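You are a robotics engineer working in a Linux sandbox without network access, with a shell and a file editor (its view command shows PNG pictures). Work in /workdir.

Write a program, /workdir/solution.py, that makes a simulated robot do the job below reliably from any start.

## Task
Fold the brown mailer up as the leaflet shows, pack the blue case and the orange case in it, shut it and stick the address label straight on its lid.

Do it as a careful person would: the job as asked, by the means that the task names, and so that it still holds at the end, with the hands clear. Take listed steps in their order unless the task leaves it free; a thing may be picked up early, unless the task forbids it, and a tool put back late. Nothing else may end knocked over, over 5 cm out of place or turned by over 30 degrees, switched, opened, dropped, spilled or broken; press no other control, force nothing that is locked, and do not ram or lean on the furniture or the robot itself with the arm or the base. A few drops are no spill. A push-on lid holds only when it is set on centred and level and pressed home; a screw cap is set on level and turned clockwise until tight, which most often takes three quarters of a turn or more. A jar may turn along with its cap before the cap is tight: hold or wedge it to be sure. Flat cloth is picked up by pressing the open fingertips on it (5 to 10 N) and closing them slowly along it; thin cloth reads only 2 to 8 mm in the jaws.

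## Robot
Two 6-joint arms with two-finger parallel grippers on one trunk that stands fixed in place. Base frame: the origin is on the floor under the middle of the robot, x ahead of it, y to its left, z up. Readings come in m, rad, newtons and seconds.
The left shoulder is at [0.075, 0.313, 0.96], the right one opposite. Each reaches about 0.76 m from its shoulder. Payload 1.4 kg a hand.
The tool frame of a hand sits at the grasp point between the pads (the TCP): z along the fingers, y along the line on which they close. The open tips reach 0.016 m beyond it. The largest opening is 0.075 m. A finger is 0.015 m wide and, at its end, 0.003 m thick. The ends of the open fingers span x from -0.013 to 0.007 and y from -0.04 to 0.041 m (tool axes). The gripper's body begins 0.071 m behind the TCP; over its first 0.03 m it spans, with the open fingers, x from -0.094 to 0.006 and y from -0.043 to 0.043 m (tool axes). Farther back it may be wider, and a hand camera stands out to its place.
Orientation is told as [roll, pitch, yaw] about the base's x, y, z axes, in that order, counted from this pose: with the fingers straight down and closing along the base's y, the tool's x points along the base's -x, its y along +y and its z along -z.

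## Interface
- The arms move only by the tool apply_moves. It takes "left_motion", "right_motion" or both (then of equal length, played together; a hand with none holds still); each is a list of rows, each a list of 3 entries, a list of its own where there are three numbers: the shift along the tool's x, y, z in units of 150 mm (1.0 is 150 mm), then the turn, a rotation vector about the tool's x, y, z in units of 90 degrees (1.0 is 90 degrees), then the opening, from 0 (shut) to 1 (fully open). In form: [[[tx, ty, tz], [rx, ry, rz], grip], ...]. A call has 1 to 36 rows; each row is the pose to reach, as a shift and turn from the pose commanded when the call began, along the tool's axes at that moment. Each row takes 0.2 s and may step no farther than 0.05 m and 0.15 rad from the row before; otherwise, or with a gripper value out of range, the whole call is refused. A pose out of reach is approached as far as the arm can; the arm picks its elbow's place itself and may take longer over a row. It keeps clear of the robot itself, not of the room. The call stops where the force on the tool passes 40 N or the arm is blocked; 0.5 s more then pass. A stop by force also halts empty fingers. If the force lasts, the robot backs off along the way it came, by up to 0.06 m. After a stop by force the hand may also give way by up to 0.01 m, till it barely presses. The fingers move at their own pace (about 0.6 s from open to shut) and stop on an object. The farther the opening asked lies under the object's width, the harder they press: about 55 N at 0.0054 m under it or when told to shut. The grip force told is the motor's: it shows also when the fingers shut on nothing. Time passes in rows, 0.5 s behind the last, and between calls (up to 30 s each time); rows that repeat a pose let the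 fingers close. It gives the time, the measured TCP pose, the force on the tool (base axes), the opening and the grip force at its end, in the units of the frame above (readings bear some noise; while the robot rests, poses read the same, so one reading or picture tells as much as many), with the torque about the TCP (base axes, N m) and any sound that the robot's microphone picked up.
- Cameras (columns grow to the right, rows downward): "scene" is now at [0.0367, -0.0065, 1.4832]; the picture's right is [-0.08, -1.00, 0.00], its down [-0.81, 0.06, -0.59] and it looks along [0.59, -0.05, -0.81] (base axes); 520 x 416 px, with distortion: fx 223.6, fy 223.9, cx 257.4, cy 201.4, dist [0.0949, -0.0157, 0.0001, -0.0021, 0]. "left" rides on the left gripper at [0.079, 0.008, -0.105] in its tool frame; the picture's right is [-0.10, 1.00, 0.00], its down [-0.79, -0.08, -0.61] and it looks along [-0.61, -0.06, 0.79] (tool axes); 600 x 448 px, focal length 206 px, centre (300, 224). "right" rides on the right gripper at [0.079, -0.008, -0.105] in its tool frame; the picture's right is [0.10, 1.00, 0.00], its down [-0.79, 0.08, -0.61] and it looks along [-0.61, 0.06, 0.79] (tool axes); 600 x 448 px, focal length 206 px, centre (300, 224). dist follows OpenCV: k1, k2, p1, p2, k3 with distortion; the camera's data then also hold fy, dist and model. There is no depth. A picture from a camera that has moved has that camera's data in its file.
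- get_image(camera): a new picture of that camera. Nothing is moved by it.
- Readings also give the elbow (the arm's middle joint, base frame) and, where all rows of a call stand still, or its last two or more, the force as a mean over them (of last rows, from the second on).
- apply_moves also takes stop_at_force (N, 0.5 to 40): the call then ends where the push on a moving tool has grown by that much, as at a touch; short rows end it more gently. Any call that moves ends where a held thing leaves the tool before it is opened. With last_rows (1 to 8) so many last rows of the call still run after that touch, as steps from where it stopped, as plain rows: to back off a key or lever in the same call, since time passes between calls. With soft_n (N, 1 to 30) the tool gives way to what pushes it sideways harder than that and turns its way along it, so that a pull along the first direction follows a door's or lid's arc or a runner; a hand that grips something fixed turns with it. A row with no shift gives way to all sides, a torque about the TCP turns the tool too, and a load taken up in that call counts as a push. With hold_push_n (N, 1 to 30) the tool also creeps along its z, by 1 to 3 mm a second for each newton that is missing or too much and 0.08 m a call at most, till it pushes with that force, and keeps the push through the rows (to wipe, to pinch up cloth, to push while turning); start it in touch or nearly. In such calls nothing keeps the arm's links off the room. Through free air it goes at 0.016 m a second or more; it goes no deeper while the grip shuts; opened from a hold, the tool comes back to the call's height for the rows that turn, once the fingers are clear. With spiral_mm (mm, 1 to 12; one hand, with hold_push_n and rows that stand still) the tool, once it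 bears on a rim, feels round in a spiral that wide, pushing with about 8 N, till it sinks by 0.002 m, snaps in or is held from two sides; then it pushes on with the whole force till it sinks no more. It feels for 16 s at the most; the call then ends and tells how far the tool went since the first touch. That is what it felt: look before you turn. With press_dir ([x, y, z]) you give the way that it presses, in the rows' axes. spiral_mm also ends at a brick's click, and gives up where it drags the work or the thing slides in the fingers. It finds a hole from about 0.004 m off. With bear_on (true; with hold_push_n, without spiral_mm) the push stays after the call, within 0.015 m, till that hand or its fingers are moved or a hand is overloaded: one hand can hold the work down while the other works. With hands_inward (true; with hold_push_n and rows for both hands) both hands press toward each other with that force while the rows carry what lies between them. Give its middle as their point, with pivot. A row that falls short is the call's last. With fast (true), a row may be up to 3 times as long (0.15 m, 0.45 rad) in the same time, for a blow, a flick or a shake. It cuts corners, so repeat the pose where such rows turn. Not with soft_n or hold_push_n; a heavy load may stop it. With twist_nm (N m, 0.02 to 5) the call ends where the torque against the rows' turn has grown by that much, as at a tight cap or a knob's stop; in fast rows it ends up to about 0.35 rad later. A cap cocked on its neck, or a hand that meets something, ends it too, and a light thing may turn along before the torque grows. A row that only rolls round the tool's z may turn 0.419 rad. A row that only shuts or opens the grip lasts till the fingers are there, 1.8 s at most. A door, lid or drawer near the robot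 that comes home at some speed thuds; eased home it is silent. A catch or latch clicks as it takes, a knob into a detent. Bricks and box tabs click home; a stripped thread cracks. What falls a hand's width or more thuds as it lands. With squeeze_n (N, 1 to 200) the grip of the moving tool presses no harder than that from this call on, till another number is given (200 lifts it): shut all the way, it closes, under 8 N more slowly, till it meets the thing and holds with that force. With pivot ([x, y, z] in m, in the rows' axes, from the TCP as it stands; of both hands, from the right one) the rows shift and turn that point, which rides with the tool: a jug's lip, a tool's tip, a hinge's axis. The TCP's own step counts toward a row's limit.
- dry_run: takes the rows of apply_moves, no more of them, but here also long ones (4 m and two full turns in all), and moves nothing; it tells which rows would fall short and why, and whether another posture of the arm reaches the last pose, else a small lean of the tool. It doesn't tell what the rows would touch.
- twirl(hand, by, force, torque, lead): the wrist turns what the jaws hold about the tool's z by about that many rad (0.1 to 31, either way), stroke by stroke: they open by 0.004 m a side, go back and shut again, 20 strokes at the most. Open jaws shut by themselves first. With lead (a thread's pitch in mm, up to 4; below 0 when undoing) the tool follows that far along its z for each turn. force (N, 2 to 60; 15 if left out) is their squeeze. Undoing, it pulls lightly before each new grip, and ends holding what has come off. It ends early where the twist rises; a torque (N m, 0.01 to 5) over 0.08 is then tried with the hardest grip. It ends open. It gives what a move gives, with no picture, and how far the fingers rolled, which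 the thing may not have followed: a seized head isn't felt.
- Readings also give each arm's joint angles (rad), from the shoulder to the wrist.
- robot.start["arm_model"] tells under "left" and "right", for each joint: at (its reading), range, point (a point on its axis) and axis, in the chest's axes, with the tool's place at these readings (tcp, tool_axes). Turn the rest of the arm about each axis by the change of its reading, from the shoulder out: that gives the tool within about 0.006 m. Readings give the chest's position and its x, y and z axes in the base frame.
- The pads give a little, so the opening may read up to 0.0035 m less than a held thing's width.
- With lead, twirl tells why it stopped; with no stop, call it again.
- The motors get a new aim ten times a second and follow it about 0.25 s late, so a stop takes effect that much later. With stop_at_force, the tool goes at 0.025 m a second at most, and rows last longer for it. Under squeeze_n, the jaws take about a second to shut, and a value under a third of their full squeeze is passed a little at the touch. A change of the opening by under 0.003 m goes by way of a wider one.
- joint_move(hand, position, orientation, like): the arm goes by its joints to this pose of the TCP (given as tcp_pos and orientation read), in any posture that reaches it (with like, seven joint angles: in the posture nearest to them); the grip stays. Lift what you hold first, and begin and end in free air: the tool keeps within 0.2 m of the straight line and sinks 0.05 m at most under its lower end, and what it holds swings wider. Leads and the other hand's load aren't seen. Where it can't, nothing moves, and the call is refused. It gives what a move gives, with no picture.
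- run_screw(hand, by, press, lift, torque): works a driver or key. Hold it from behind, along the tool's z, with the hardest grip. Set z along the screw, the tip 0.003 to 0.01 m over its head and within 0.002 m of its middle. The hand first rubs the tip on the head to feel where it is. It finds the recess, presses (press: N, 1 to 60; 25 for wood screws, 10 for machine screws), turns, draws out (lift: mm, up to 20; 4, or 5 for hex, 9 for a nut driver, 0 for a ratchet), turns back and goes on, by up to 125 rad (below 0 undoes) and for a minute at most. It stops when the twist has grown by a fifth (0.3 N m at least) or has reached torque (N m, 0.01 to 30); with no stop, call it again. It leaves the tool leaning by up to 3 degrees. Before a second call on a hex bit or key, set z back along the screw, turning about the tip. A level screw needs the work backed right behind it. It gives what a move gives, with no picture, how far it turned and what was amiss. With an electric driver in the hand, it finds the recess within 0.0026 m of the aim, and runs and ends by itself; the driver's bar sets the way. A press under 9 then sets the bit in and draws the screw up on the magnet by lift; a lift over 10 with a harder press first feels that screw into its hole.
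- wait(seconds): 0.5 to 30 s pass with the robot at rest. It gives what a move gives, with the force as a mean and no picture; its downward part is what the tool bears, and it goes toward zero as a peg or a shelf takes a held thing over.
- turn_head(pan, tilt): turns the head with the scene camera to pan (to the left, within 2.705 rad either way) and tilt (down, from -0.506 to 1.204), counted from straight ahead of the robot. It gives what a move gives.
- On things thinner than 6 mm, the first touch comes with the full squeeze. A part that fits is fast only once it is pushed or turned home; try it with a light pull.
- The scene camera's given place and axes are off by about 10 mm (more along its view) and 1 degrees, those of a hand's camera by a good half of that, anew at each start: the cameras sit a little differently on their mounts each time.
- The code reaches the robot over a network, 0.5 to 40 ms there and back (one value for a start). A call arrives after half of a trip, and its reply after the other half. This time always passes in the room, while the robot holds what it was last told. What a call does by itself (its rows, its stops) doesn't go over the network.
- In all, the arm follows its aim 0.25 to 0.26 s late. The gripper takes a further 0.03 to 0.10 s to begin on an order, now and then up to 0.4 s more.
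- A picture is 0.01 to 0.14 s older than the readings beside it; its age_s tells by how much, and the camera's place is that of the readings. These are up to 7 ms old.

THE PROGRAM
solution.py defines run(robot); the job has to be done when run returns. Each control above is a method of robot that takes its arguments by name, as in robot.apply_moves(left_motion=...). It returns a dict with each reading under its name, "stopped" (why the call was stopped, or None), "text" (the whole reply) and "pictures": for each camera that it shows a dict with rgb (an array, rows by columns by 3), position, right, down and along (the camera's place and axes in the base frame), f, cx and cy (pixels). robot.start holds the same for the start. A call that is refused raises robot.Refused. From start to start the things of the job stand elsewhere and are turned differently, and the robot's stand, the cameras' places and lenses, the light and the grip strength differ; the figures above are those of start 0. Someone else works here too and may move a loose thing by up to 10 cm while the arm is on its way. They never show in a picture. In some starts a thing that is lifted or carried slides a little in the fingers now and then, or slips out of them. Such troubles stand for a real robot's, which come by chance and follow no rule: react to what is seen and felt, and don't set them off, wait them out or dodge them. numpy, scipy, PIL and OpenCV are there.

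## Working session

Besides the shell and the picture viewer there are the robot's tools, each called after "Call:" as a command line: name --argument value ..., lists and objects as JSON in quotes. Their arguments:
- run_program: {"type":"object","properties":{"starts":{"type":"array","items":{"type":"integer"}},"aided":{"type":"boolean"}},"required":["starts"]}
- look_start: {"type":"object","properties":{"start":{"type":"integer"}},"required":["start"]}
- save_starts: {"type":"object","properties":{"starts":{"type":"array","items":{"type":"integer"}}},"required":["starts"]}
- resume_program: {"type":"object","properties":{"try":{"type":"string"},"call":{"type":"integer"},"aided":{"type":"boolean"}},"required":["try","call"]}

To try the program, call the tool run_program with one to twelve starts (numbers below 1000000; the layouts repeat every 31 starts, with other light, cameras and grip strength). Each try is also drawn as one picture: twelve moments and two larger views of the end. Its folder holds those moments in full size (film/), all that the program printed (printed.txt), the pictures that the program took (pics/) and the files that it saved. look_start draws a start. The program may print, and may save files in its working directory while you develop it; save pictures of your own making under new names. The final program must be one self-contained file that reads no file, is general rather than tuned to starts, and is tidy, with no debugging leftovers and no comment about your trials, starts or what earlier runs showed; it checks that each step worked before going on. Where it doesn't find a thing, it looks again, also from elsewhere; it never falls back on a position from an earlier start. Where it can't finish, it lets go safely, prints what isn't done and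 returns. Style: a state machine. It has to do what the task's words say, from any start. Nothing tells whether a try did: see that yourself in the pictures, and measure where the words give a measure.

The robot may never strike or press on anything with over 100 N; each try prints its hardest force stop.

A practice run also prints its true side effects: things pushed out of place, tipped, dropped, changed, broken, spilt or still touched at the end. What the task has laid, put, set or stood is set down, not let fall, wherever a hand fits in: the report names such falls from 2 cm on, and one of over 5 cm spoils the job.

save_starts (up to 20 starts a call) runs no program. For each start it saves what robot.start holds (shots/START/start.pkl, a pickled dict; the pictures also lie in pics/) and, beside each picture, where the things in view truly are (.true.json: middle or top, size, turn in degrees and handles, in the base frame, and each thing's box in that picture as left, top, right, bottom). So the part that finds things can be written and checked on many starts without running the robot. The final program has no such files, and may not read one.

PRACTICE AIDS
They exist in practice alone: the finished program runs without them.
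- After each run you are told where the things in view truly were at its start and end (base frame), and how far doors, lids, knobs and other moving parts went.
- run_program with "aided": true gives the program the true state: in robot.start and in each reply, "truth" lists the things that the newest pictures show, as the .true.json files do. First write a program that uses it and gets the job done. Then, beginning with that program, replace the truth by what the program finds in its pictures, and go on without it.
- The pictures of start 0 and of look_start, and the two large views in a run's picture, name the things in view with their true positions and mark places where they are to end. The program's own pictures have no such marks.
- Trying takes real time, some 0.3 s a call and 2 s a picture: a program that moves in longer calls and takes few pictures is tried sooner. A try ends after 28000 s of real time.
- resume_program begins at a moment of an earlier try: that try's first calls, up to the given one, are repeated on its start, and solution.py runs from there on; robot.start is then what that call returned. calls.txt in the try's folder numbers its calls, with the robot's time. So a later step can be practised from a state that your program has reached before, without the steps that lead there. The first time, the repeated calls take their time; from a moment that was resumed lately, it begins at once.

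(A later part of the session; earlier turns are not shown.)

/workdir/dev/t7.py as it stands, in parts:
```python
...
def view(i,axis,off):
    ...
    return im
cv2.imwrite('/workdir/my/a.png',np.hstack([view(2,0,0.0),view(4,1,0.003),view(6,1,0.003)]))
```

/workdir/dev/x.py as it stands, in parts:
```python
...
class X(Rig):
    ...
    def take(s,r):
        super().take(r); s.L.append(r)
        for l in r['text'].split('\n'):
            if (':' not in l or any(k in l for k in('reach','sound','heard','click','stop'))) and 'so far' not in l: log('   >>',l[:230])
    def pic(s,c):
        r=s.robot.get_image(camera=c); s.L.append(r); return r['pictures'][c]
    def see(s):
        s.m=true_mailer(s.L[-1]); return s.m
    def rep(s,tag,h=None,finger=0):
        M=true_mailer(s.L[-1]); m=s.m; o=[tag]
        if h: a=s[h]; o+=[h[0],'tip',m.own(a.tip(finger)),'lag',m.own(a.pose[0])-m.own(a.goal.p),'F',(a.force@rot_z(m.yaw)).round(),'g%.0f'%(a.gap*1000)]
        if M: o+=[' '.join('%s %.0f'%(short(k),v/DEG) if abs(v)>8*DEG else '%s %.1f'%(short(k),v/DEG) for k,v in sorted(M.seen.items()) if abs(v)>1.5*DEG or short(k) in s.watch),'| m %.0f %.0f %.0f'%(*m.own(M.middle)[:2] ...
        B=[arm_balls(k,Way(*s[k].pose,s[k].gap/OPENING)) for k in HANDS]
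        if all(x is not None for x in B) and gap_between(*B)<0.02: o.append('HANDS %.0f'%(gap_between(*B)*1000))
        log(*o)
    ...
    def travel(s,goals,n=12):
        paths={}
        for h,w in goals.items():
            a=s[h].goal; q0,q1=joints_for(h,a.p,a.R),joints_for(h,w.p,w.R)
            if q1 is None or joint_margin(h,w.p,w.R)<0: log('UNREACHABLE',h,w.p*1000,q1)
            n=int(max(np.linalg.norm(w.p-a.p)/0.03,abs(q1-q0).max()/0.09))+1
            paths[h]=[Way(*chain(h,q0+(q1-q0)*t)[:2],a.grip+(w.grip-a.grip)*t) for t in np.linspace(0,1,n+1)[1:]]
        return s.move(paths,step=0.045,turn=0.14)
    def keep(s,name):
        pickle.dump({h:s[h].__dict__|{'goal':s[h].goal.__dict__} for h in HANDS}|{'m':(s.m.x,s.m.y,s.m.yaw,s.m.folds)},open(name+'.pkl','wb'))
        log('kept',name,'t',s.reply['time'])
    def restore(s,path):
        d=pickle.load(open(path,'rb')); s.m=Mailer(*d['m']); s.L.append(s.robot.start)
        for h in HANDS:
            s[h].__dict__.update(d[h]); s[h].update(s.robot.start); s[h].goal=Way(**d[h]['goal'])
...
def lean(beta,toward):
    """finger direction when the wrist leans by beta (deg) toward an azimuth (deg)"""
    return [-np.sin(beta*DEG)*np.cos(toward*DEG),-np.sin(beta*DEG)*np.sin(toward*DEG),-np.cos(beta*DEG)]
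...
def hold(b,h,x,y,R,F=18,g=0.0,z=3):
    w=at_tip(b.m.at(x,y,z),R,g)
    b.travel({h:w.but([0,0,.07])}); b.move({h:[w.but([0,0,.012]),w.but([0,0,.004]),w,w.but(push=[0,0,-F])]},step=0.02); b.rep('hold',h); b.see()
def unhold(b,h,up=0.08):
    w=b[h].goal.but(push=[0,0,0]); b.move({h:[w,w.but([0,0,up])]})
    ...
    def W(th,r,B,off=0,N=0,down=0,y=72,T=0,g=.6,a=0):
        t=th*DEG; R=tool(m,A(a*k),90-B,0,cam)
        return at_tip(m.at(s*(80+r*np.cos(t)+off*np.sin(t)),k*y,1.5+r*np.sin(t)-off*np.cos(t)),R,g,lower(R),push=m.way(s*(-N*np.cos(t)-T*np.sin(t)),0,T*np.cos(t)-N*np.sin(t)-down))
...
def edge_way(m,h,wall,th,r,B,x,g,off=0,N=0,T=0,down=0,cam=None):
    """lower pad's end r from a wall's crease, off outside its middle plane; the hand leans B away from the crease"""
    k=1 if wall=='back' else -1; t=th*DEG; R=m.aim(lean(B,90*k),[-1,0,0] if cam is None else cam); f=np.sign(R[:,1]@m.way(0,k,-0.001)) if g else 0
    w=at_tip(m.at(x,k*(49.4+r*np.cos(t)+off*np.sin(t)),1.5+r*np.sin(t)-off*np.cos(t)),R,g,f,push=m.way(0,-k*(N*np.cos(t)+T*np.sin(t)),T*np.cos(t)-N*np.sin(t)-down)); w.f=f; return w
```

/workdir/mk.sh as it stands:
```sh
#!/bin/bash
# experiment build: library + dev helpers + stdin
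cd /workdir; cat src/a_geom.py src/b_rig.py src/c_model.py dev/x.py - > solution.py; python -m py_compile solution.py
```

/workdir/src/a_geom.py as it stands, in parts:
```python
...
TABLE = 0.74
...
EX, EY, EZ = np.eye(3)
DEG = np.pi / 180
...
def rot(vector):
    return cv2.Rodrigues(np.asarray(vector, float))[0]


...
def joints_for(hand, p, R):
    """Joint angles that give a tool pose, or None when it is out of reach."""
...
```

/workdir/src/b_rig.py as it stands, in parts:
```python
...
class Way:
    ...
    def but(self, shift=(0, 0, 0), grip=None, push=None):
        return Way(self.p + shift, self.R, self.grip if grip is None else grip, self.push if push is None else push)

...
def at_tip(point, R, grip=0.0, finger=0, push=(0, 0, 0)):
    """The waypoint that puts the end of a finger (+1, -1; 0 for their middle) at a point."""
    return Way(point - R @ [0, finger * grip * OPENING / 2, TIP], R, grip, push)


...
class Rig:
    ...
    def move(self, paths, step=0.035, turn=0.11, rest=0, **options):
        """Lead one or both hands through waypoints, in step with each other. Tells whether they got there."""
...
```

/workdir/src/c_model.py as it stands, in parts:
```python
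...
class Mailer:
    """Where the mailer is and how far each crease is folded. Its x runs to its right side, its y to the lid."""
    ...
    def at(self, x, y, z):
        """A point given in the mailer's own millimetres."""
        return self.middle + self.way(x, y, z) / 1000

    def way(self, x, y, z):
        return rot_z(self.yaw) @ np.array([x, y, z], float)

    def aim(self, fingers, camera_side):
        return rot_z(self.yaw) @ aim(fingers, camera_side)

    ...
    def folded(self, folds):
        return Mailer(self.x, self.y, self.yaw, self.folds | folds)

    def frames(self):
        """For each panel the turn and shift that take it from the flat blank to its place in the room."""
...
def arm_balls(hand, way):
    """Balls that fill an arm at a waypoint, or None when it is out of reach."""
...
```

```bash
cd /workdir; ./l; awk '{printf "%s:%s ",$1,$2}' runs/036_start13/calls.txt
```

```text
dragged (0.43, 0.05, 0) 0.446 0.054 -13.0
dragged (0.43, 0.05, 0) 0.442 0.052 -8.0
kept base t 44.8
hold l tip [-33.5  35.   -1.6] lag [-5.2  2.6 -4.4] F [-2. -1. 27.] g0  | m 0 0 0 
kept held t 50.8
in r tip [-31.7 -97.7   2.7] lag [-1.7  6.4  1.8] F [  0. -13.   5.] g46 front -0.0 | m -0 1 0 
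up 6 r tip [-31.1 -97.1   7.9] lag [-0.9  6.9  1.6] F [ -2. -14.  -1.] g46 front 4.8 | m -0 1 0 
up 13 r tip [-21.   -8.8  51.8] lag [ 6.6 87.2 44. ] F [1. 3. 1.] g45 front -0.0 | m 1 2 0  HANDS 14
up 17 r tip [-19.7  -2.2  55. ] lag [ 8.  92.  43.6] F [ 1.  1. -0.] g45 front -0.0 | m 1 2 0  HANDS 8
up 22 r tip [-20.7  -2.8  55.3] lag [ 7.2 90.1 39.8] F [-1.  0. -0.] g45 front -0.0 | m 1 2 0  HANDS 9
released r tip [ -31.  -116.3   11.9] lag [-0.9 -0.8 -1.7] F [ 0.  1. -0.] g45 front -0.0 | m 1 2 0 
in r tip [-24.2 -70.9  10.7] lag [ 5.  31.  11.3] F [-2. -2.  1.] g45 front -0.0 | m 1 2 0 
up 10 r tip [-17.  -29.1  40.7] lag [11.4 68.6 34.8] F [-1. -2.  0.] g45 front -0.0 | m 1 2 0 
up 21 r tip [-18.3 -23.2  50.6] lag [10.  71.7 35.1] F [-1. -1.  0.] g45 front -0.0 | m 1 2 0 
up 28 r tip [-19.5 -23.5  50.5] lag [ 8.9 68.9 28.9] F [-1. -0. -1.] g45 front -0.0 | m 1 2 0 
up 35 r tip [-21.8 -22.3  52.3] lag [ 6.6 67.1 24.7] F [-2. -1.  0.] g45 front -0.0 | m 1 2 0 
released r tip [ -30.7 -114.9   11.4] lag [-0.6  0.6 -2.1] F [1. 2. 0.] g45 front -0.0 | m 1 2 0 
kept lifted t 68.2
1:2.8 2:3.8 3:3.8 4:7.2 5:9.1 6:12.0 7:13.5 8:15.4 9:17.3 10:19.8 11:21.3 12:25.1 13:25.2 14:28.7 15:30.8 16:33.3 17:34.9 18:36.0 19:38.0 20:39.7 21:41.2 22:44.8 23:44.8 24:47.9 25:50.8 26:54.8 27:56.9 28:57.9 29:58.6 30:59.3 31:60.0 32:61.9 33:63.4 34:64.3 35:65.1 36:65.8 37:66.5 38:68.2 39:68.2 
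```

```bash
cd /workdir; cat >> dev/x.py <<'E'
def scoop_flap(b,h,x=0):
    m=b.m; W=lambda z,r,B,g=.6,**k: edge_way(m,h,'back',0,r,B,x,g,-z,**k); f=W(0,0,8).f; mv=lambda *w,**k: b.move({h:list(w)},**k)
    b.travel({h:W(30,209,8)})
    mv(W(6,209,8),W(0,209,8,down=2),W(0,198.6,8,N=2,down=3),W(0,198.6,8,N=4,down=3),step=0.01); b.rep('in',h,f)
    mv(W(10,198,8,N=4,T=.3),W(24,197,8,N=4,T=.6),rest=1); b.rep('up',h,f)
    mv(W(10,198,8,N=3),W(8,210,8)); b.rep('released',h,f)
    mv(W(5,212,42),W(0,208,42,down=2),W(0,190,45,down=2,N=1.5),W(0,180,48,down=2,N=2),step=0.01); b.rep('under',h,f)
E
./mk.sh <<'E'
def run(robot):
    b=X(robot); b.restore('/workdir/runs/036_start13/base.pkl'); m=b.m; b.watch=('front','back','lid','flap')
    hold(b,'right',0,-85,m.aim(lean(35,-90),[-1,0,0]),14); m=b.m; h='left'
    scoop_flap(b,h); b.pic('left'); b.keep('under')
    def P(th,g=0):
        t=th*DEG; el=max(42,th+8)
        return at_tip(m.at(0,-49.4+279*np.cos(t)-3*np.sin(t),1.5+279*np.sin(t)+3*np.cos(t)),m.aim(lean(90-el,90),[-1,0,0]),g,1 if g else 0,push=m.way(0,-np.sin(t),np.cos(t)))
    f=edge_way(m,h,'back',0,0,8,0,.6).f; w=b[h].goal; R=w.R
    b.move({h:[at_tip(m.at(0,229,8),R,g,f) for g in (.6,.45,.3,.15,.04,0)]},rest=3,squeeze_n=15); b.rep('pinched',h)
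    for th in (10,25,45,60,75):
        b.move({h:P(th)},step=0.03); b.rep('lift %d'%th,h)
    b.pic('scene'); b.take(robot.wait(seconds=4)); b.rep('held',h)
    b.move({h:[P(60),P(45)]}); b.rep('45',h); unhold(b,'right',0.1); b.rep('holder off',h)
    b.move({h:[P(30),P(15),P(3)]}); b.rep('down',h)
    w=b[h].goal; b.move({h:[at_tip(m.at(0,229,10),w.R,g,f) for g in (.15,.3,.45,.6)]+[at_tip(m.at(0,270,10),w.R,.6,f),at_tip(m.at(0,270,80),w.R,.6,f)]}); b.rep('let go',h); b.pic('scene'); b.see(); b.keep('tricked')
E
```

```text
(no output)
```

Call:
resume_program --try "runs/036_start13" --call 23 --aided true

```text
start 13: the program crashed; ended at 66 s after 12 calls; force stops 0; side effects: pin mailer front is still touched; picture: runs/037_start13/film.png
truly, at the start (base frame, m): brown mailer middle [0.431, -0.007, 0.741], turned -88.0 degrees; blue case middle [0.578, 0.268, 0.748], turned 11.0 degrees; brown mailer inside top [0.435, -0.006, 0.743], turned -88.0 degrees; orange case middle [0.593, 0.175, 0.748], turned 90.0 degrees; address label middle [0.512, -0.339, 0.815], turned -79.0 degrees; brown mailer right front ear middle [0.359, -0.11, 0.741], turned to -0.0 degrees (shut 90.0, open 0.0); brown mailer right outer wall middle [0.434, -0.118, 0.741], turned to -0.0 degrees (shut 90.0, open 0.0); brown mailer front wall middle [0.354, -0.009, 0.741], turned to 0.0 degrees (shut 90.0, open 0.0); brown mailer right wall top middle [0.435, -0.148, 0.741], turned to -0.0 degrees (shut 90.0, open 0.0); brown mailer left front ear middle [0.352, 0.092, 0.741], turned to -0.0 degrees (shut 90.0, open 0.0); brown mailer right inner wall middle [0.436, -0.178, 0.741], turned to -0.0 degrees (shut 90.0, open 0.0); brown mailer left inner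 wall middle [0.426, 0.165, 0.741], turned to -0.0 degrees (shut 90.0, open 0.0); brown mailer left wall top middle [0.427, 0.135, 0.741], turned to -0.0 degrees (shut 90.0, open 0.0); brown mailer left outer wall middle [0.428, 0.104, 0.741], turned to -0.0 degrees (shut 90.0, open 0.0); brown mailer right back ear middle [0.51, -0.106, 0.741], turned to 0.0 degrees (shut 90.0, open 0.0); brown mailer back wall middle [0.508, -0.004, 0.741], turned to -0.0 degrees (shut 90.0, open 0.0)
truly, at the end (base frame, m): brown mailer middle [0.442, 0.053, 0.742], turned -8.0 degrees; blue case middle [0.581, 0.317, 0.748], turned -16.0 degrees; brown mailer inside top [0.443, 0.057, 0.743], turned -8.0 degrees; orange case middle [0.4, 0.338, 0.748], turned 39.0 degrees; brown mailer front wall middle [0.431, -0.023, 0.741], turned to 0.1 degrees (shut 90.0, open 0.0); brown mailer right front ear middle [0.531, -0.037, 0.742], turned to 0.8 degrees (shut 90.0, open 0.0); brown mailer left front ear middle [0.331, -0.007, 0.742], turned to 0.8 degrees (shut 90.0, open 0.0); brown mailer tuck flap middle [0.475, 0.274, 0.742], turned to 0.2 degrees (shut 90.0, open 0.0); brown mailer lid middle [0.464, 0.203, 0.741], turned to 0.1 degrees (shut 90.0, open 0.0); brown mailer right outer wall middle [0.552, 0.036, 0.742], turned to 0.1 degrees (shut 90.0, open 0.0); brown mailer left outer wall middle [0.332, 0.069, 0.742], turned to 0.0 degrees (shut 90.0, open 0.0); brown mailer left lid wing middle [0.374, 0.217, 0.742], turned to 0.2 degrees (shut 90.0, open 0.0); brown mailer right lid wing middle [0.555, 0.19, 0.742], turned to 0.3 degrees (shut 90.0, open 0.0); brown mailer right wall top middle [0.583, 0.032, 0.742], turned to 0.0 degrees (shut 90.0, open 0.0); brown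 mailer back wall middle [0.453, 0.129, 0.742], turned to -0.2 degrees (shut 90.0, open 0.0); brown mailer left wall top middle [0.302, 0.073, 0.742], turned to 0.0 degrees (shut 90.0, open 0.0)
truly, parts that move: brown mailer right front ear turns from 90 (shut) to 0 (open) degrees: -0 at the start, -0 to 0.8 on the way, 0.8 at the end; brown mailer right outer wall turns from 90 (shut) to 0 (open) degrees: -0 at the start, -0 to 0.2 on the way, 0.1 at the end; brown mailer front wall turns from 90 (shut) to 0 (open) degrees: 0 at the start, 0 to 1.8 on the way, 0.1 at the end; brown mailer right wall top turns from 90 (shut) to 0 (open) degrees: -0 at the start, -0 to -0 on the way, 0 at the end; brown mailer left front ear turns from 90 (shut) to 0 (open) degrees: -0 at the start, -0 to 0.9 on the way, 0.8 at the end; brown mailer right inner wall turns from 90 (shut) to 0 (open) degrees: -0 at the start, -0 to -0 on the way, 0 at the end; brown mailer left inner wall turns from 90 (shut) to 0 (open) degrees: -0 at the start, -0 to -0 on the way, 0 at the end; brown mailer left wall top turns from 90 (shut) to 0 (open) degrees: -0 at the start, -0 to 0.1 on the way, 0 at the end
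Traceback (most recent call last):
  File "solution.py", line 511, in run
    b.move({h:P(th)},step=0.03); b.rep('lift %d'%th,h)
    ~~~~~~^^^^^^^^^^^^^^^^^^^^^
  File "solution.py", line 215, in move
    row = {h: Way(*self[h].order(way[h]), way[h].grip) for h in paths}
                   ~~~~~~~~~~~~~^^^^^^^^
  File "solution.py", line 175, in order
    raise Trouble("a pose is out of the %s arm's reach" % self.hand)
<run_path>.Trouble: a pose is out of the left arm's reach
```

```bash
cd /workdir; ./l; awk '{printf "%s:%s ",$1,$2}' runs/037_start13/calls.txt | cut -c180-
```

```text
hold r tip [ -2.4 -86.9   0.9] lag [-2.4 -1.7 -2. ] F [-0. -1. 14.] g0 back -0.0 front 0.0 | m 0 0 0 
in l tip [ -2.8 245.9  -1.1] lag [-2.6 -2.1 -2.3] F [1. 5. 3.] g45 back -0.0 flap -0.0 front 0.0 lid -0.0 | m 0 0 0 
up l tip [ -2.2 244.2  28.1] lag [-1.9 -2.2  2.8] F [-4.  4. -0.] g45 back 3.3 flap 0.2 front 1.8 lid 3.3 | m 0 0 0 z2 t2
released l tip [  2.6 259.8  10.3] lag [2.5 0.3 0.6] F [ 3.  0. -0.] g45 back -0.2 flap 0.2 front 0.1 lid 0.1 | m 0 0 0 
   >> the left forearm leant on something, up to 27 N
   >> stopped in row 10 (left hand): the arm was blocked (forearm on something outside); the commanded pose is now the measured one
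under l tip [  8.6 238.4   5.4] lag [0. 0. 0.] F [-0. -0. -0.] g45 back -0.2 flap 0.2 front 0.1 lid 0.1 | m -0 1 0 
kept under t 60.3
   >> the left forearm leant on something, up to 11 N
pinched l tip [  9.9 231.7  13.7] lag [9.4 2.5 5.9] F [ 4.  1. -1.] g0 back -0.2 flap 0.2 front 0.1 lid 0.1 | m -0 1 0 
   >> left hand out of reach, approached as far as the arm can: row 2 (row 2: joint 4 at its end (1 is at the shoulder); short by 0.024 m and 0.035 rad)
   >> the left forearm leant on something, up to 9 N
lift 10 l tip [ 10.6 228.6  18. ] lag [0. 0. 0.] F [ 4.  1. -1.] g0 back -0.2 flap 0.2 front 0.1 lid 0.1 | m -0 1 0 
   >> left hand out of reach, approached as far as the arm can: row 1 (row 1: joint 4 at its end (1 is at the shoulder); short by 0.011 m and 0.017 rad)
   >> the left forearm leant on something, up to 19 N
lift 25 l tip [  0.3 220.5  40.4] lag [0. 0. 0.] F [-0.  1. -1.] g0 back -0.2 flap 0.2 front 0.1 lid 0.1 | m -0 1 0 
   >> left hand out of reach, approached as far as the arm can: row 3 (row 3: joint 4 at its end (1 is at the shoulder); short by 0.031 m and 0.035 rad)
lift 45 l tip [ -3.5 191.2 105.6] lag [0. 0. 0.] F [-0.  0. -0.] g0 back -0.2 flap 0.2 front 0.1 lid 0.1 | m -0 1 0 
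5:50.7 26:53.4 27:55.3 28:56.5 29:57.6 30:60.3 31:60.3 32:63.2 33:64.2 34:64.9 35:66.0 
```

```bash
cd /workdir; cat > /tmp/s.py <<'E'
exec(open('/workdir/dev/view.py').read())
m=Mailer(0.442,0.052,-8*DEG)
for B in (8,25,45):
    w=edge_way(m,'left','back',0,190,B,0,.6); print(joints_for('left',w.p,w.R)/DEG, (arm_balls('left',w)[-11:-7]-[0,0,TABLE,0]).ravel()*1000)
import glob
im=cv2.imread(sorted(glob.glob('/workdir/runs/037_start13/film/*.png'))[-3]); h,w=im.shape[:2]
cv2.imwrite('/workdir/my/a.png',cv2.resize(im[int(h*.1):int(h*.65),int(w*.05):int(w*.7)],None,fx=2,fy=2,interpolation=cv2.INTER_CUBIC))
E
python /tmp/s.py
```

```text
[ 1.7 54.7 75.8 50.4 82.  -6.3] [559.3 284.8 184.5  33.  584.3 284.  184.2  33.  554.9 284.9 221.6  36.  520.5 286.  259.1  42. ]
[ -4.8  59.2  69.2  57.5  65.7 -14.1] [566.4 342.4 172.1  33.  591.2 344.4 169.6  33.  565.3 342.3 209.4  36.  534.3 339.7 249.8  42. ]
[-11.3  71.6  52.4  74.4  48.1 -26.3] [571.9 402.3 133.8  33.  595.1 406.9 125.9  33.  578.6 403.6 170.5  36.  557.4 399.4 216.6  42. ]
```

View /workdir/my/a.png

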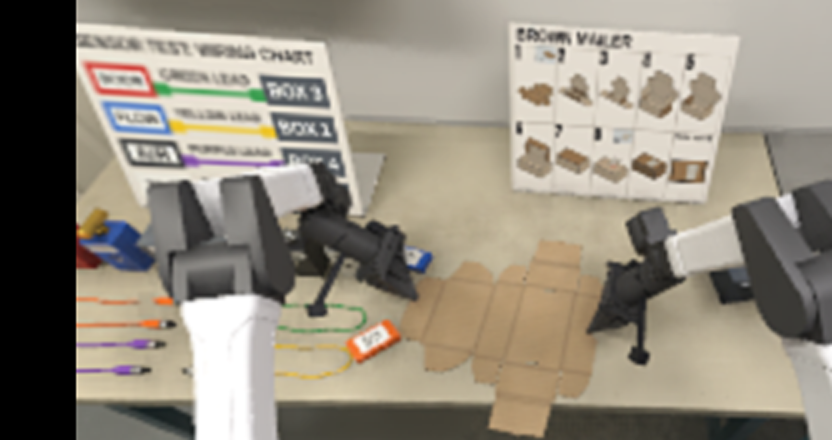

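```bash
cd /workdir; cat >> dev/x.py <<'E'
def on_panel(m,name,x,y,z=1.5):
    R,t=m.frames()[name]; return R@np.array([x,y,z])/1000+t,R
def flap_way(m,th,r,B,g=.6,x=-40,off=0,N=0,T=0,down=0,front=0,lid=None):
    M=m.folded({'back':th*DEG,'lid':(min(th,12) if lid is None else lid)*DEG}); p,Q=on_panel(M,'flap',x,49.4+r,1.5-off)
    c=m.at(0,-49.4,1.5); F=rot(m.way(front*DEG,0,0)); p=c+F@(p-c); Q=F@Q
    R=m.aim(lean(B,90),[-1,0,0]); f=np.sign(R[:,1]@m.way(0,1,-0.001))
    w=at_tip(p,R,g,f,push=Q@[0,-N,T]-down*EZ); w.f=f; return w
E
./mk.sh <<'E'
def run(robot):
    b=X(robot); b.restore('/workdir/runs/036_start13/base.pkl'); m=b.m; b.watch=('front','back','lid','flap')
    Rh=m.aim(lean(35,-90),[-1,0,0]); hold(b,'right',-30,0,Rh,14); m=b.m; h='left'
    W=lambda *a,**k: flap_way(m,*a,**k); f=W(0,0,8).f; mv=lambda *w,**k: b.move({h:list(w)},**k); b.travel({h:W(0,209,8,off=-30)}); b.keep('ready')
    mv(W(0,209,8,off=-6),W(0,209,8,down=2),W(0,198.6,8,N=2,down=3),W(0,198.6,8,N=3.5,down=3),step=0.01); b.rep('in',h,f)
    for th in (5,12,18,24): mv(W(th,198.6,8-0.7*th,N=3.5,T=min(1.3,th*0.11))); b.rep('up %d'%th,h,f)
    mv(W(12,198.6,0,N=3,lid=5),W(6,198.6,5,N=2,lid=0),W(6,215,8,lid=0)); b.rep('released',h,f)
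    mv(W(0,215,25,off=-3),W(0,182,30,off=-2),step=0.015); b.rep('under',h,f); b.pic('left')
    mv(*[W(th,182,30,off=2,T=1.3,lid=min(8,th)) for th in (5,15,30,45,55)]); b.rep('up',h,f)
    mv(*[W(45,178,32,g,off=1.5,T=1,lid=6) for g in (.6,.45,.3,.15,.04,0)],rest=3,squeeze_n=15); b.rep('pinched',h)
    unhold(b,'right',.03); w=at_tip(m.at(-30,-88,3),Rh); b.move({'right':[w.but([0,0,.03]),w.but([0,0,.004]),w,w.but(push=[0,0,-14])]},step=0.02); b.keep('pinched')
    for fr,th in ((15,40),(35,36),(55,34),(72,32)):
        mv(W(th,178,90-(th+fr+10),0,front=fr,T=1,lid=5),step=0.03); b.rep('tilt %d'%fr,h)
    b.pic('scene'); b.take(robot.wait(seconds=4)); b.rep('held',h)
    mv(W(30,178,90-(30+55),0,front=55,lid=2),W(28,178,90-70,0,front=40,lid=0)); b.rep('40',h); unhold(b,'right',0.1); b.rep('holder off',h)
    mv(W(28,178,35,0,front=20,lid=0),W(28,178,45,0,front=0,lid=0)); b.rep('down',h)
    mv(*[W(28,178,45,g,off=4,lid=0) for g in (.15,.3,.45,.6)],W(28,215,45,off=6,lid=0),W(40,230,20,off=6,lid=0)); b.rep('let go',h); b.pic('scene'); b.see(); b.keep('tricked')
E
```

```text
(no output)
```

Call:
resume_program --try "runs/036_start13" --call 23 --aided true

```text
start 13: the program crashed; ended at 73 s after 17 calls; force stops 0; side effects: pin mailer front is still touched; picture: runs/038_start13/film.png
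truly, at the start (base frame, m): brown mailer middle [0.431, -0.007, 0.741], turned -88.0 degrees; blue case middle [0.578, 0.268, 0.748], turned 11.0 degrees; brown mailer inside top [0.435, -0.006, 0.743], turned -88.0 degrees; orange case middle [0.593, 0.175, 0.748], turned 90.0 degrees; address label middle [0.512, -0.339, 0.815], turned -79.0 degrees; brown mailer right front ear middle [0.359, -0.11, 0.741], turned to -0.0 degrees (shut 90.0, open 0.0); brown mailer right outer wall middle [0.434, -0.118, 0.741], turned to -0.0 degrees (shut 90.0, open 0.0); brown mailer front wall middle [0.354, -0.009, 0.741], turned to 0.0 degrees (shut 90.0, open 0.0); brown mailer right wall top middle [0.435, -0.148, 0.741], turned to -0.0 degrees (shut 90.0, open 0.0); brown mailer left front ear middle [0.352, 0.092, 0.741], turned to -0.0 degrees (shut 90.0, open 0.0); brown mailer right inner wall middle [0.436, -0.178, 0.741], turned to -0.0 degrees (shut 90.0, open 0.0); brown mailer left inner wall middle [0.426, 0.165, 0.741], turned to -0.0 degrees (shut 90.0, open 0.0); brown mailer left wall top middle [0.427, 0.135, 0.741], turned to -0.0 degrees (shut 90.0, open 0.0); brown mailer left outer wall middle [0.428, 0.104, 0.741], turned to -0.0 degrees (shut 90.0, open 0.0); brown mailer right back ear middle [0.51, -0.106, 0.741], turned to 0.0 degrees (shut 90.0, open 0.0); brown mailer back wall middle [0.508, -0.004, 0.741], turned to -0.0 degrees (shut 90.0, open 0.0)
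truly, at the end (base frame, m): brown mailer middle [0.442, 0.053, 0.742], turned -8.0 degrees; blue case middle [0.581, 0.317, 0.748], turned -16.0 degrees; brown mailer inside top [0.443, 0.057, 0.743], turned -8.0 degrees; orange case middle [0.402, 0.338, 0.748], turned 23.0 degrees; brown mailer front wall middle [0.431, -0.023, 0.741], turned to 0.0 degrees (shut 90.0, open 0.0); brown mailer left front ear middle [0.331, -0.007, 0.742], turned to 0.8 degrees (shut 90.0, open 0.0); brown mailer left outer wall middle [0.332, 0.069, 0.742], turned to 0.1 degrees (shut 90.0, open 0.0); brown mailer right front ear middle [0.532, -0.037, 0.742], turned to 0.8 degrees (shut 90.0, open 0.0); brown mailer left wall top middle [0.302, 0.073, 0.742], turned to 0.0 degrees (shut 90.0, open 0.0); brown mailer right outer wall middle [0.552, 0.037, 0.742], turned to 0.1 degrees (shut 90.0, open 0.0); brown mailer left inner wall middle [0.272, 0.078, 0.742], turned to 0.0 degrees (shut 90.0, open 0.0); brown mailer back wall middle [0.453, 0.129, 0.742], turned to -0.0 degrees (shut 90.0, open 0.0); brown mailer left back ear middle [0.353, 0.142, 0.742], turned to 0.4 degrees (shut 90.0, open 0.0); brown mailer right wall top middle [0.583, 0.032, 0.742], turned to 0.0 degrees (shut 90.0, open 0.0); brown mailer right back ear middle [0.553, 0.113, 0.742], turned to 0.6 degrees (shut 90.0, open 0.0); brown mailer right inner wall middle [0.612, 0.028, 0.742], turned to 0.0 degrees (shut 90.0, open 0.0)
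truly, parts that move: brown mailer right front ear turns from 90 (shut) to 0 (open) degrees: -0 at the start, -0 to 0.8 on the way, 0.8 at the end; brown mailer right outer wall turns from 90 (shut) to 0 (open) degrees: -0 at the start, -0 to 0.2 on the way, 0.1 at the end; brown mailer front wall turns from 90 (shut) to 0 (open) degrees: 0 at the start, 0 to 0 on the way, 0 at the end; brown mailer right wall top turns from 90 (shut) to 0 (open) degrees: -0 at the start, -0 to -0 on the way, 0 at the end; brown mailer left front ear turns from 90 (shut) to 0 (open) degrees: -0 at the start, -0 to 0.9 on the way, 0.8 at the end; brown mailer right inner wall turns from 90 (shut) to 0 (open) degrees: -0 at the start, -0 to -0 on the way, 0 at the end; brown mailer left inner wall turns from 90 (shut) to 0 (open) degrees: -0 at the start, -0 to -0 on the way, 0 at the end; brown mailer left wall top turns from 90 (shut) to 0 (open) degrees: -0 at the start, -0 to 0.1 on the way, 0 at the end
Traceback (most recent call last):
  File "solution.py", line 520, in run
    mv(W(th,178,90-(th+fr+10),0,front=fr,T=1,lid=5),step=0.03); b.rep('tilt %d'%fr,h)
    ~~^^^^^^^^^^^^^^^^^^^^^^^^^^^^^^^^^^^^^^^^^^^^^^^^^^^^^^^^
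  File "solution.py", line 511, in <lambda>
    W=lambda *a,**k: flap_way(m,*a,**k); f=W(0,0,8).f; mv=lambda *w,**k: b.move({h:list(w)},**k); b.travel({h:W(0,209,8,off=-30)}); b.keep('ready')
                                                                         ~~~~~~^^^^^^^^^^^^^^^^^
  File "solution.py", line 215, in move
    row = {h: Way(*self[h].order(way[h]), way[h].grip) for h in paths}
                   ~~~~~~~~~~~~~^^^^^^^^
  File "solution.py", line 175, in order
    raise Trouble("a pose is out of the %s arm's reach" % self.hand)
<run_path>.Trouble: a pose is out of the left arm's reach
```

```bash
cd /workdir; ./l; awk '{printf "%s:%s ",$1,$2}' runs/038_start13/calls.txt | cut -c180-
```

```text
hold r tip [-34.4  -0.8   1. ] lag [-4.4 -0.7 -1.8] F [ 0. -0. 14.] g0 back 0.0 front 0.0 lid -0.0 | m 0 0 0 
kept ready t 53.7
in l tip [-38.4 246.6  14.7] lag [ 1.5 -1.6 13. ] F [1. 3. 6.] g45 back 0.0 flap -0.0 front 0.0 lid -0.0 | m 0 0 0 
up 5 l tip [-42.6 226.4  30.7] lag [ -2.4 -18.    0.8] F [-1.  0. -1.] g45 back 0.0 flap -0.0 front 0.0 lid -0.0 | m 0 0 0 
up 12 l tip [-40.1 213.7  69.7] lag [ -0.2 -19.6  -0.1] F [ 1. -0. -0.] g45 back 0.0 flap -0.0 front 0.0 lid -0.0 | m 0 0 0 
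up 18 l tip [-39.3 205.1  87.5] lag [  0.6 -19.9  -1.2] F [-0. -0. -1.] g45 back 0.0 flap -0.0 front 0.0 lid -0.0 | m 0 0 0 
up 24 l tip [-38.7 195.5 103.3] lag [  1.1 -19.4  -3.3] F [-0.  0.  0.] g45 back 0.0 flap -0.0 front 0.0 lid -0.0 | m 0 0 0 
released l tip [-39.7 263.7  24.4] lag [0.3 0.5 0.4] F [-1.  0. -0.] g45 back 0.0 flap -0.0 front 0.0 lid -0.0 | m 0 0 0 
under l tip [-40.8 232.1   4.6] lag [-0.7  0.7  1.1] F [-1. -0.  0.] g45 back 0.0 flap -0.0 front 0.0 lid -0.0 | m 0 0 0 
up l tip [-39.5 133.  162.6] lag [ 0.5 -6.7  4.1] F [ 2.  1. -1.] g45 back 0.0 front 0.0 lid -0.0 | m 0 0 0 
pinched l tip [-41.2 162.7 136.2] lag [-1.2 -3.9  1.1] F [ 2.  0. -0.] g15 back 0.0 front 0.0 lid -0.0 | m 0 0 0 
kept pinched t 70.8
tilt 15 l tip [-39.3 134.2 182.8] lag [ 0.6 -4.6  4. ] F [-1.  0. -0.] g0 back -0.0 front 0.0 lid -0.0 | m -0 1 0 
   >> left hand out of reach, approached as far as the arm can: row 3 (row 3: joint 4 at its end (1 is at the shoulder); short by 0.024 m and 0.087 rad)
tilt 35 l tip [-41.7  91.3 214. ] lag [0. 0. 0.] F [-1.  1. -1.] g0 back -0.0 front 0.0 | m -0 1 0 
5:51.2 26:53.7 27:55.6 28:56.4 29:57.3 30:58.0 31:58.7 32:60.0 33:61.7 34:61.7 35:63.9 36:66.4 37:67.9 38:70.8 39:71.8 40:72.9 
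```

```bash
cd /workdir && ls && ls src dev && cat src/a_geom.py && cat src/b_rig.py
```

```text
__pycache__
dev
l
mk.sh
my
pics
runs
shots
solution.py
src
start0
dev:
base0.py
cal.py
cal2.py
kin0.py
lay.py
show.py
stiff.py
t1.py
t2.py
t3.py
t4.py
t5.py
t6.py
t7.py
t8.py
t9.py
view.py
x.py

src:
a_geom.py
b_rig.py
c_model.py
import cv2
import numpy as np
from scipy.ndimage import gaussian_filter1d
from scipy.optimize import least_squares
from scipy.spatial.transform import Rotation

# ---------------------------------------------------------------- geometry

TABLE = 0.74
HANDS = ("left", "right")
SIDE = {"left": 1, "right": -1}
OTHER = {"left": "right", "right": "left"}
DOWN = np.diag([-1.0, 1.0, -1.0])
EX, EY, EZ = np.eye(3)
DEG = np.pi / 180


def rot_x(a):
    c, s = np.cos(a), np.sin(a)
    return np.array([[1, 0, 0], [0, c, -s], [0, s, c]])


def rot_y(a):
    c, s = np.cos(a), np.sin(a)
    return np.array([[c, 0, s], [0, 1, 0], [-s, 0, c]])


def rot_z(a):
    c, s = np.cos(a), np.sin(a)
    return np.array([[c, -s, 0], [s, c, 0], [0, 0, 1]])


def rot(vector):
    return cv2.Rodrigues(np.asarray(vector, float))[0]


def rotvec(R):
    return Rotation.from_matrix(R).as_rotvec()


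def unit(v):
    v = np.asarray(v, float)
    return v / np.linalg.norm(v)


def wrap(a, period=2 * np.pi):
    return (a + period / 2) % period - period / 2


def aim(fingers, camera_side):
    """Tool axes with the fingers along one direction and the camera toward another."""
    z = unit(fingers)
    y = unit(np.cross(z, camera_side))
    return np.array([np.cross(y, z), y, z]).T


# ---------------------------------------------------------------- arm kinematics

Q_LOW = np.array([-2.583, -1.536, 0.45, -1.536, 0.035, -2.059])
Q_HIGH = np.array([3.019, 2.059, 3.054, 1.536, 3.107, 2.059])
UPPER, FORE, FORE_BEND = 0.264, np.hypot(0.245, 0.06), np.arctan2(0.06, 0.245)
WRIST = np.array([0.044, 0, 0.1663])


def shoulder(hand):
    return np.array([0.06, 0.3 * SIDE[hand], 0.96])


def joints_for(hand, p, R):
    """Joint angles that give a tool pose, or None when it is out of reach."""
    s = SIDE[hand]
    w = p - R @ WRIST - shoulder(hand)
    pan = np.arctan2(w[1], w[0])
    M = rot_z(-pan) @ R @ DOWN
    pitch, lean, roll = np.arctan2(M[0, 2], M[2, 2]), -np.arcsin(M[1, 2]), np.arctan2(M[1, 0], M[1, 1])
    r, z = np.hypot(w[0], w[1]) - 0.02 + 0.074 * np.sin(pitch), w[2] + 0.074 * np.cos(pitch)
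    c = (r * r + z * z - UPPER ** 2 - FORE ** 2) / (2 * UPPER * FORE)
    if abs(c) > 1:
        return None
    bend = np.arccos(c)
    q2 = np.arctan2(r, z) - np.arctan2(FORE * np.sin(bend), UPPER + FORE * np.cos(bend))
    q3 = bend + FORE_BEND
    return np.array([-s * pan, q2, q3, pitch - q2 - q3 + np.pi, np.pi / 2 + s * lean, s * roll])


def chain(hand, q):
    """Tool position and axes at some joint angles, with a point on each joint's axis and its direction."""
    s = SIDE[hand]
    R = rot_z(-s * q[0])
    points, axes = [shoulder(hand), shoulder(hand) + R @ [0.02, 0, 0]], [-s * EZ] + [R[:, 1]] * 3
    for angle, link in ((q[1], [0, 0, UPPER]), (q[2] - np.pi / 2, [0.245, 0, 0.06]), (q[3] - np.pi / 2, [0, 0, -0.074])):
        R = R @ rot_y(angle)
        points.append(points[-1] + R @ link)
    axes.append(s * R[:, 0])
    R = R @ rot_x(s * (q[4] - np.pi / 2)) @ rot_z(s * q[5])
    axes.append(s * R[:, 2])
    return points[-1] + R @ DOWN @ WRIST, R @ DOWN, np.array(points + points[-1:]), np.array(axes)


def joint_margin(hand, p, R):
    q = joints_for(hand, p, R)
    return -1.0 if q is None else min((q - Q_LOW).min(), (Q_HIGH - q).min())


# ---------------------------------------------------------------- moving the arms

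OPENING = 0.075
TIP = 0.016
STIFFNESS = np.array([80.0, 80.0, 80.0, 11.0, 10.0, 10.0])
FRICTION_LAG = np.array([3.0, 7.5, 6.0, 4.5, 4.5, 4.5]) * 1e-3


class Trouble(Exception):
    """A step could not be done."""


class Way:
    """A waypoint: true tool position and axes, the opening, and the force that the fingertips are to exert."""

    def __init__(self, p, R, grip, push=(0, 0, 0)):
        self.p, self.R, self.grip, self.push = np.array(p, float), R, grip, np.array(push, float)

    def but(self, shift=(0, 0, 0), grip=None, push=None):
        return Way(self.p + shift, self.R, self.grip if grip is None else grip, self.push if push is None else push)

    def toward(self, other, t):
        return Way(self.p + (other.p - self.p) * t, self.R @ rot(rotvec(self.R.T @ other.R) * t),
                   self.grip + (other.grip - self.grip) * t, self.push + (other.push - self.push) * t)


def at_tip(point, R, grip=0.0, finger=0, push=(0, 0, 0)):
    """The waypoint that puts the end of a finger (+1, -1; 0 for their middle) at a point."""
    return Way(point - R @ [0, finger * grip * OPENING / 2, TIP], R, grip, push)


class Arm:
    """One arm: what it was last told, and how its readings map to where it truly is."""

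    def __init__(self, hand, reply):
        self.hand = hand
        self.offsets, self.shift = np.zeros(6), np.zeros(3)
        self.mount_p, self.mount_R = np.zeros(3), np.eye(3)
        self.trend = np.zeros(6)
        self.update(reply)
        self.resync(self.gap / OPENING)

    def update(self, reply):
        h = self.hand
        self.read = (np.array(reply[h + "_tcp_pos"], float),
                     Rotation.from_euler("xyz", reply[h + "_orientation"]).as_matrix() @ DOWN)
        self.force = np.array(reply[h + "_wrist_force"], float)
        self.gap = float(reply[h + "_finger_gap"])

    def resync(self, grip):
        self.told = self.read
        self.goal = Way(*self.pose, min(grip, 1.0))
        self.last_q = joints_for(self.hand, *self.read)

    @property
    def pose(self):
        q = joints_for(self.hand, *self.read)
        if q is None:
            return self.read
        p, R = chain(self.hand, q + self.offsets)[:2]
        return p + self.shift, R

    def tip(self, finger=0):
        p, R = self.pose
        return p + R @ [0, finger * self.gap / 2, TIP]

    def order(self, way):
        """The pose to command for a waypoint, allowing for the joints' offsets, softness and friction."""
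        q = joints_for(self.hand, way.p - self.shift, way.R)
        if q is None:
            raise Trouble("a pose is out of the %s arm's reach" % self.hand)
        p, R, points, axes = chain(self.hand, q)
        torque = np.sum(axes * np.cross(p + R[:, 2] * TIP - points, way.push), 1)
        q = q - self.offsets + torque / STIFFNESS
        if self.last_q is not None:
            self.trend = np.clip(self.trend + (q - self.last_q) / FRICTION_LAG, -1, 1)
        self.last_q = q
        return chain(self.hand, q + self.trend * FRICTION_LAG)[:2]


class Rig:
    """Both arms and the cameras."""

    def __init__(self, robot):
        self.robot = robot
        self.reply = robot.start
        self.arms = {h: Arm(h, robot.start) for h in HANDS}

    def __getitem__(self, hand):
        return self.arms[hand]

    def take(self, reply):
        self.reply = reply
        for arm in self.arms.values():
            arm.update(reply)

    def move(self, paths, step=0.035, turn=0.11, rest=0, **options):
        """Lead one or both hands through waypoints, in step with each other. Tells whether they got there."""
        paths = {h: path if isinstance(path, list) else [path] for h, path in paths.items()}
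        last = {h: self[h].goal for h in paths}
        ways = []
        for i in range(max(map(len, paths.values()))):
            goal = {h: path[min(i, len(path) - 1)] for h, path in paths.items()}
            n = max(max(np.linalg.norm(goal[h].p - last[h].p) / step, np.linalg.norm(rotvec(last[h].R.T @ goal[h].R)) / turn,
                        np.linalg.norm(goal[h].push - last[h].push) / 4) for h in paths)
            n = max(1, int(np.ceil(n - 1e-6)))
            ways += [{h: last[h].toward(goal[h], k / n) for h in paths} for k in range(1, n + 1)]
            last = goal
        rows, before = [], {h: Way(*self[h].told, self[h].goal.grip) for h in paths}
        for way in ways + ways[-1:] * rest:
            row = {h: Way(*self[h].order(way[h]), way[h].grip) for h in paths}
            n = max(max(np.linalg.norm(row[h].p - before[h].p) / 0.049,
                        np.linalg.norm(rotvec(before[h].R.T @ row[h].R)) / 0.148) for h in paths)
            n = max(1, int(np.ceil(n)))
            rows += [{h: before[h].toward(row[h], k / n) for h in paths} for k in range(1, n + 1)]
            before = row
        for first in range(0, len(rows), 36):
            if not self._play(rows[first:first + 36], options):
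                return False
        for h in paths:
            self[h].goal = last[h]
        return True

    def _play(self, rows, options):
        motion = {}
        for h in rows[0]:
            p, R = self[h].told
            motion[h + "_motion"] = [[(R.T @ (row[h].p - p) / 0.15).tolist(), (rotvec(R.T @ row[h].R) / (np.pi / 2)).tolist(),
                                      float(np.clip(row[h].grip, 0, 1))] for row in rows]
        self.take(self.robot.apply_moves(**motion, **options))
        text = self.reply["text"]
        done = self.reply["stopped"] is None and "out of reach" not in text and "robot's body" not in text
        for h, row in rows[-1].items():
            if done:
                self[h].told = row.p, row.R
            else:
                self[h].resync(row.grip)
        return done
```

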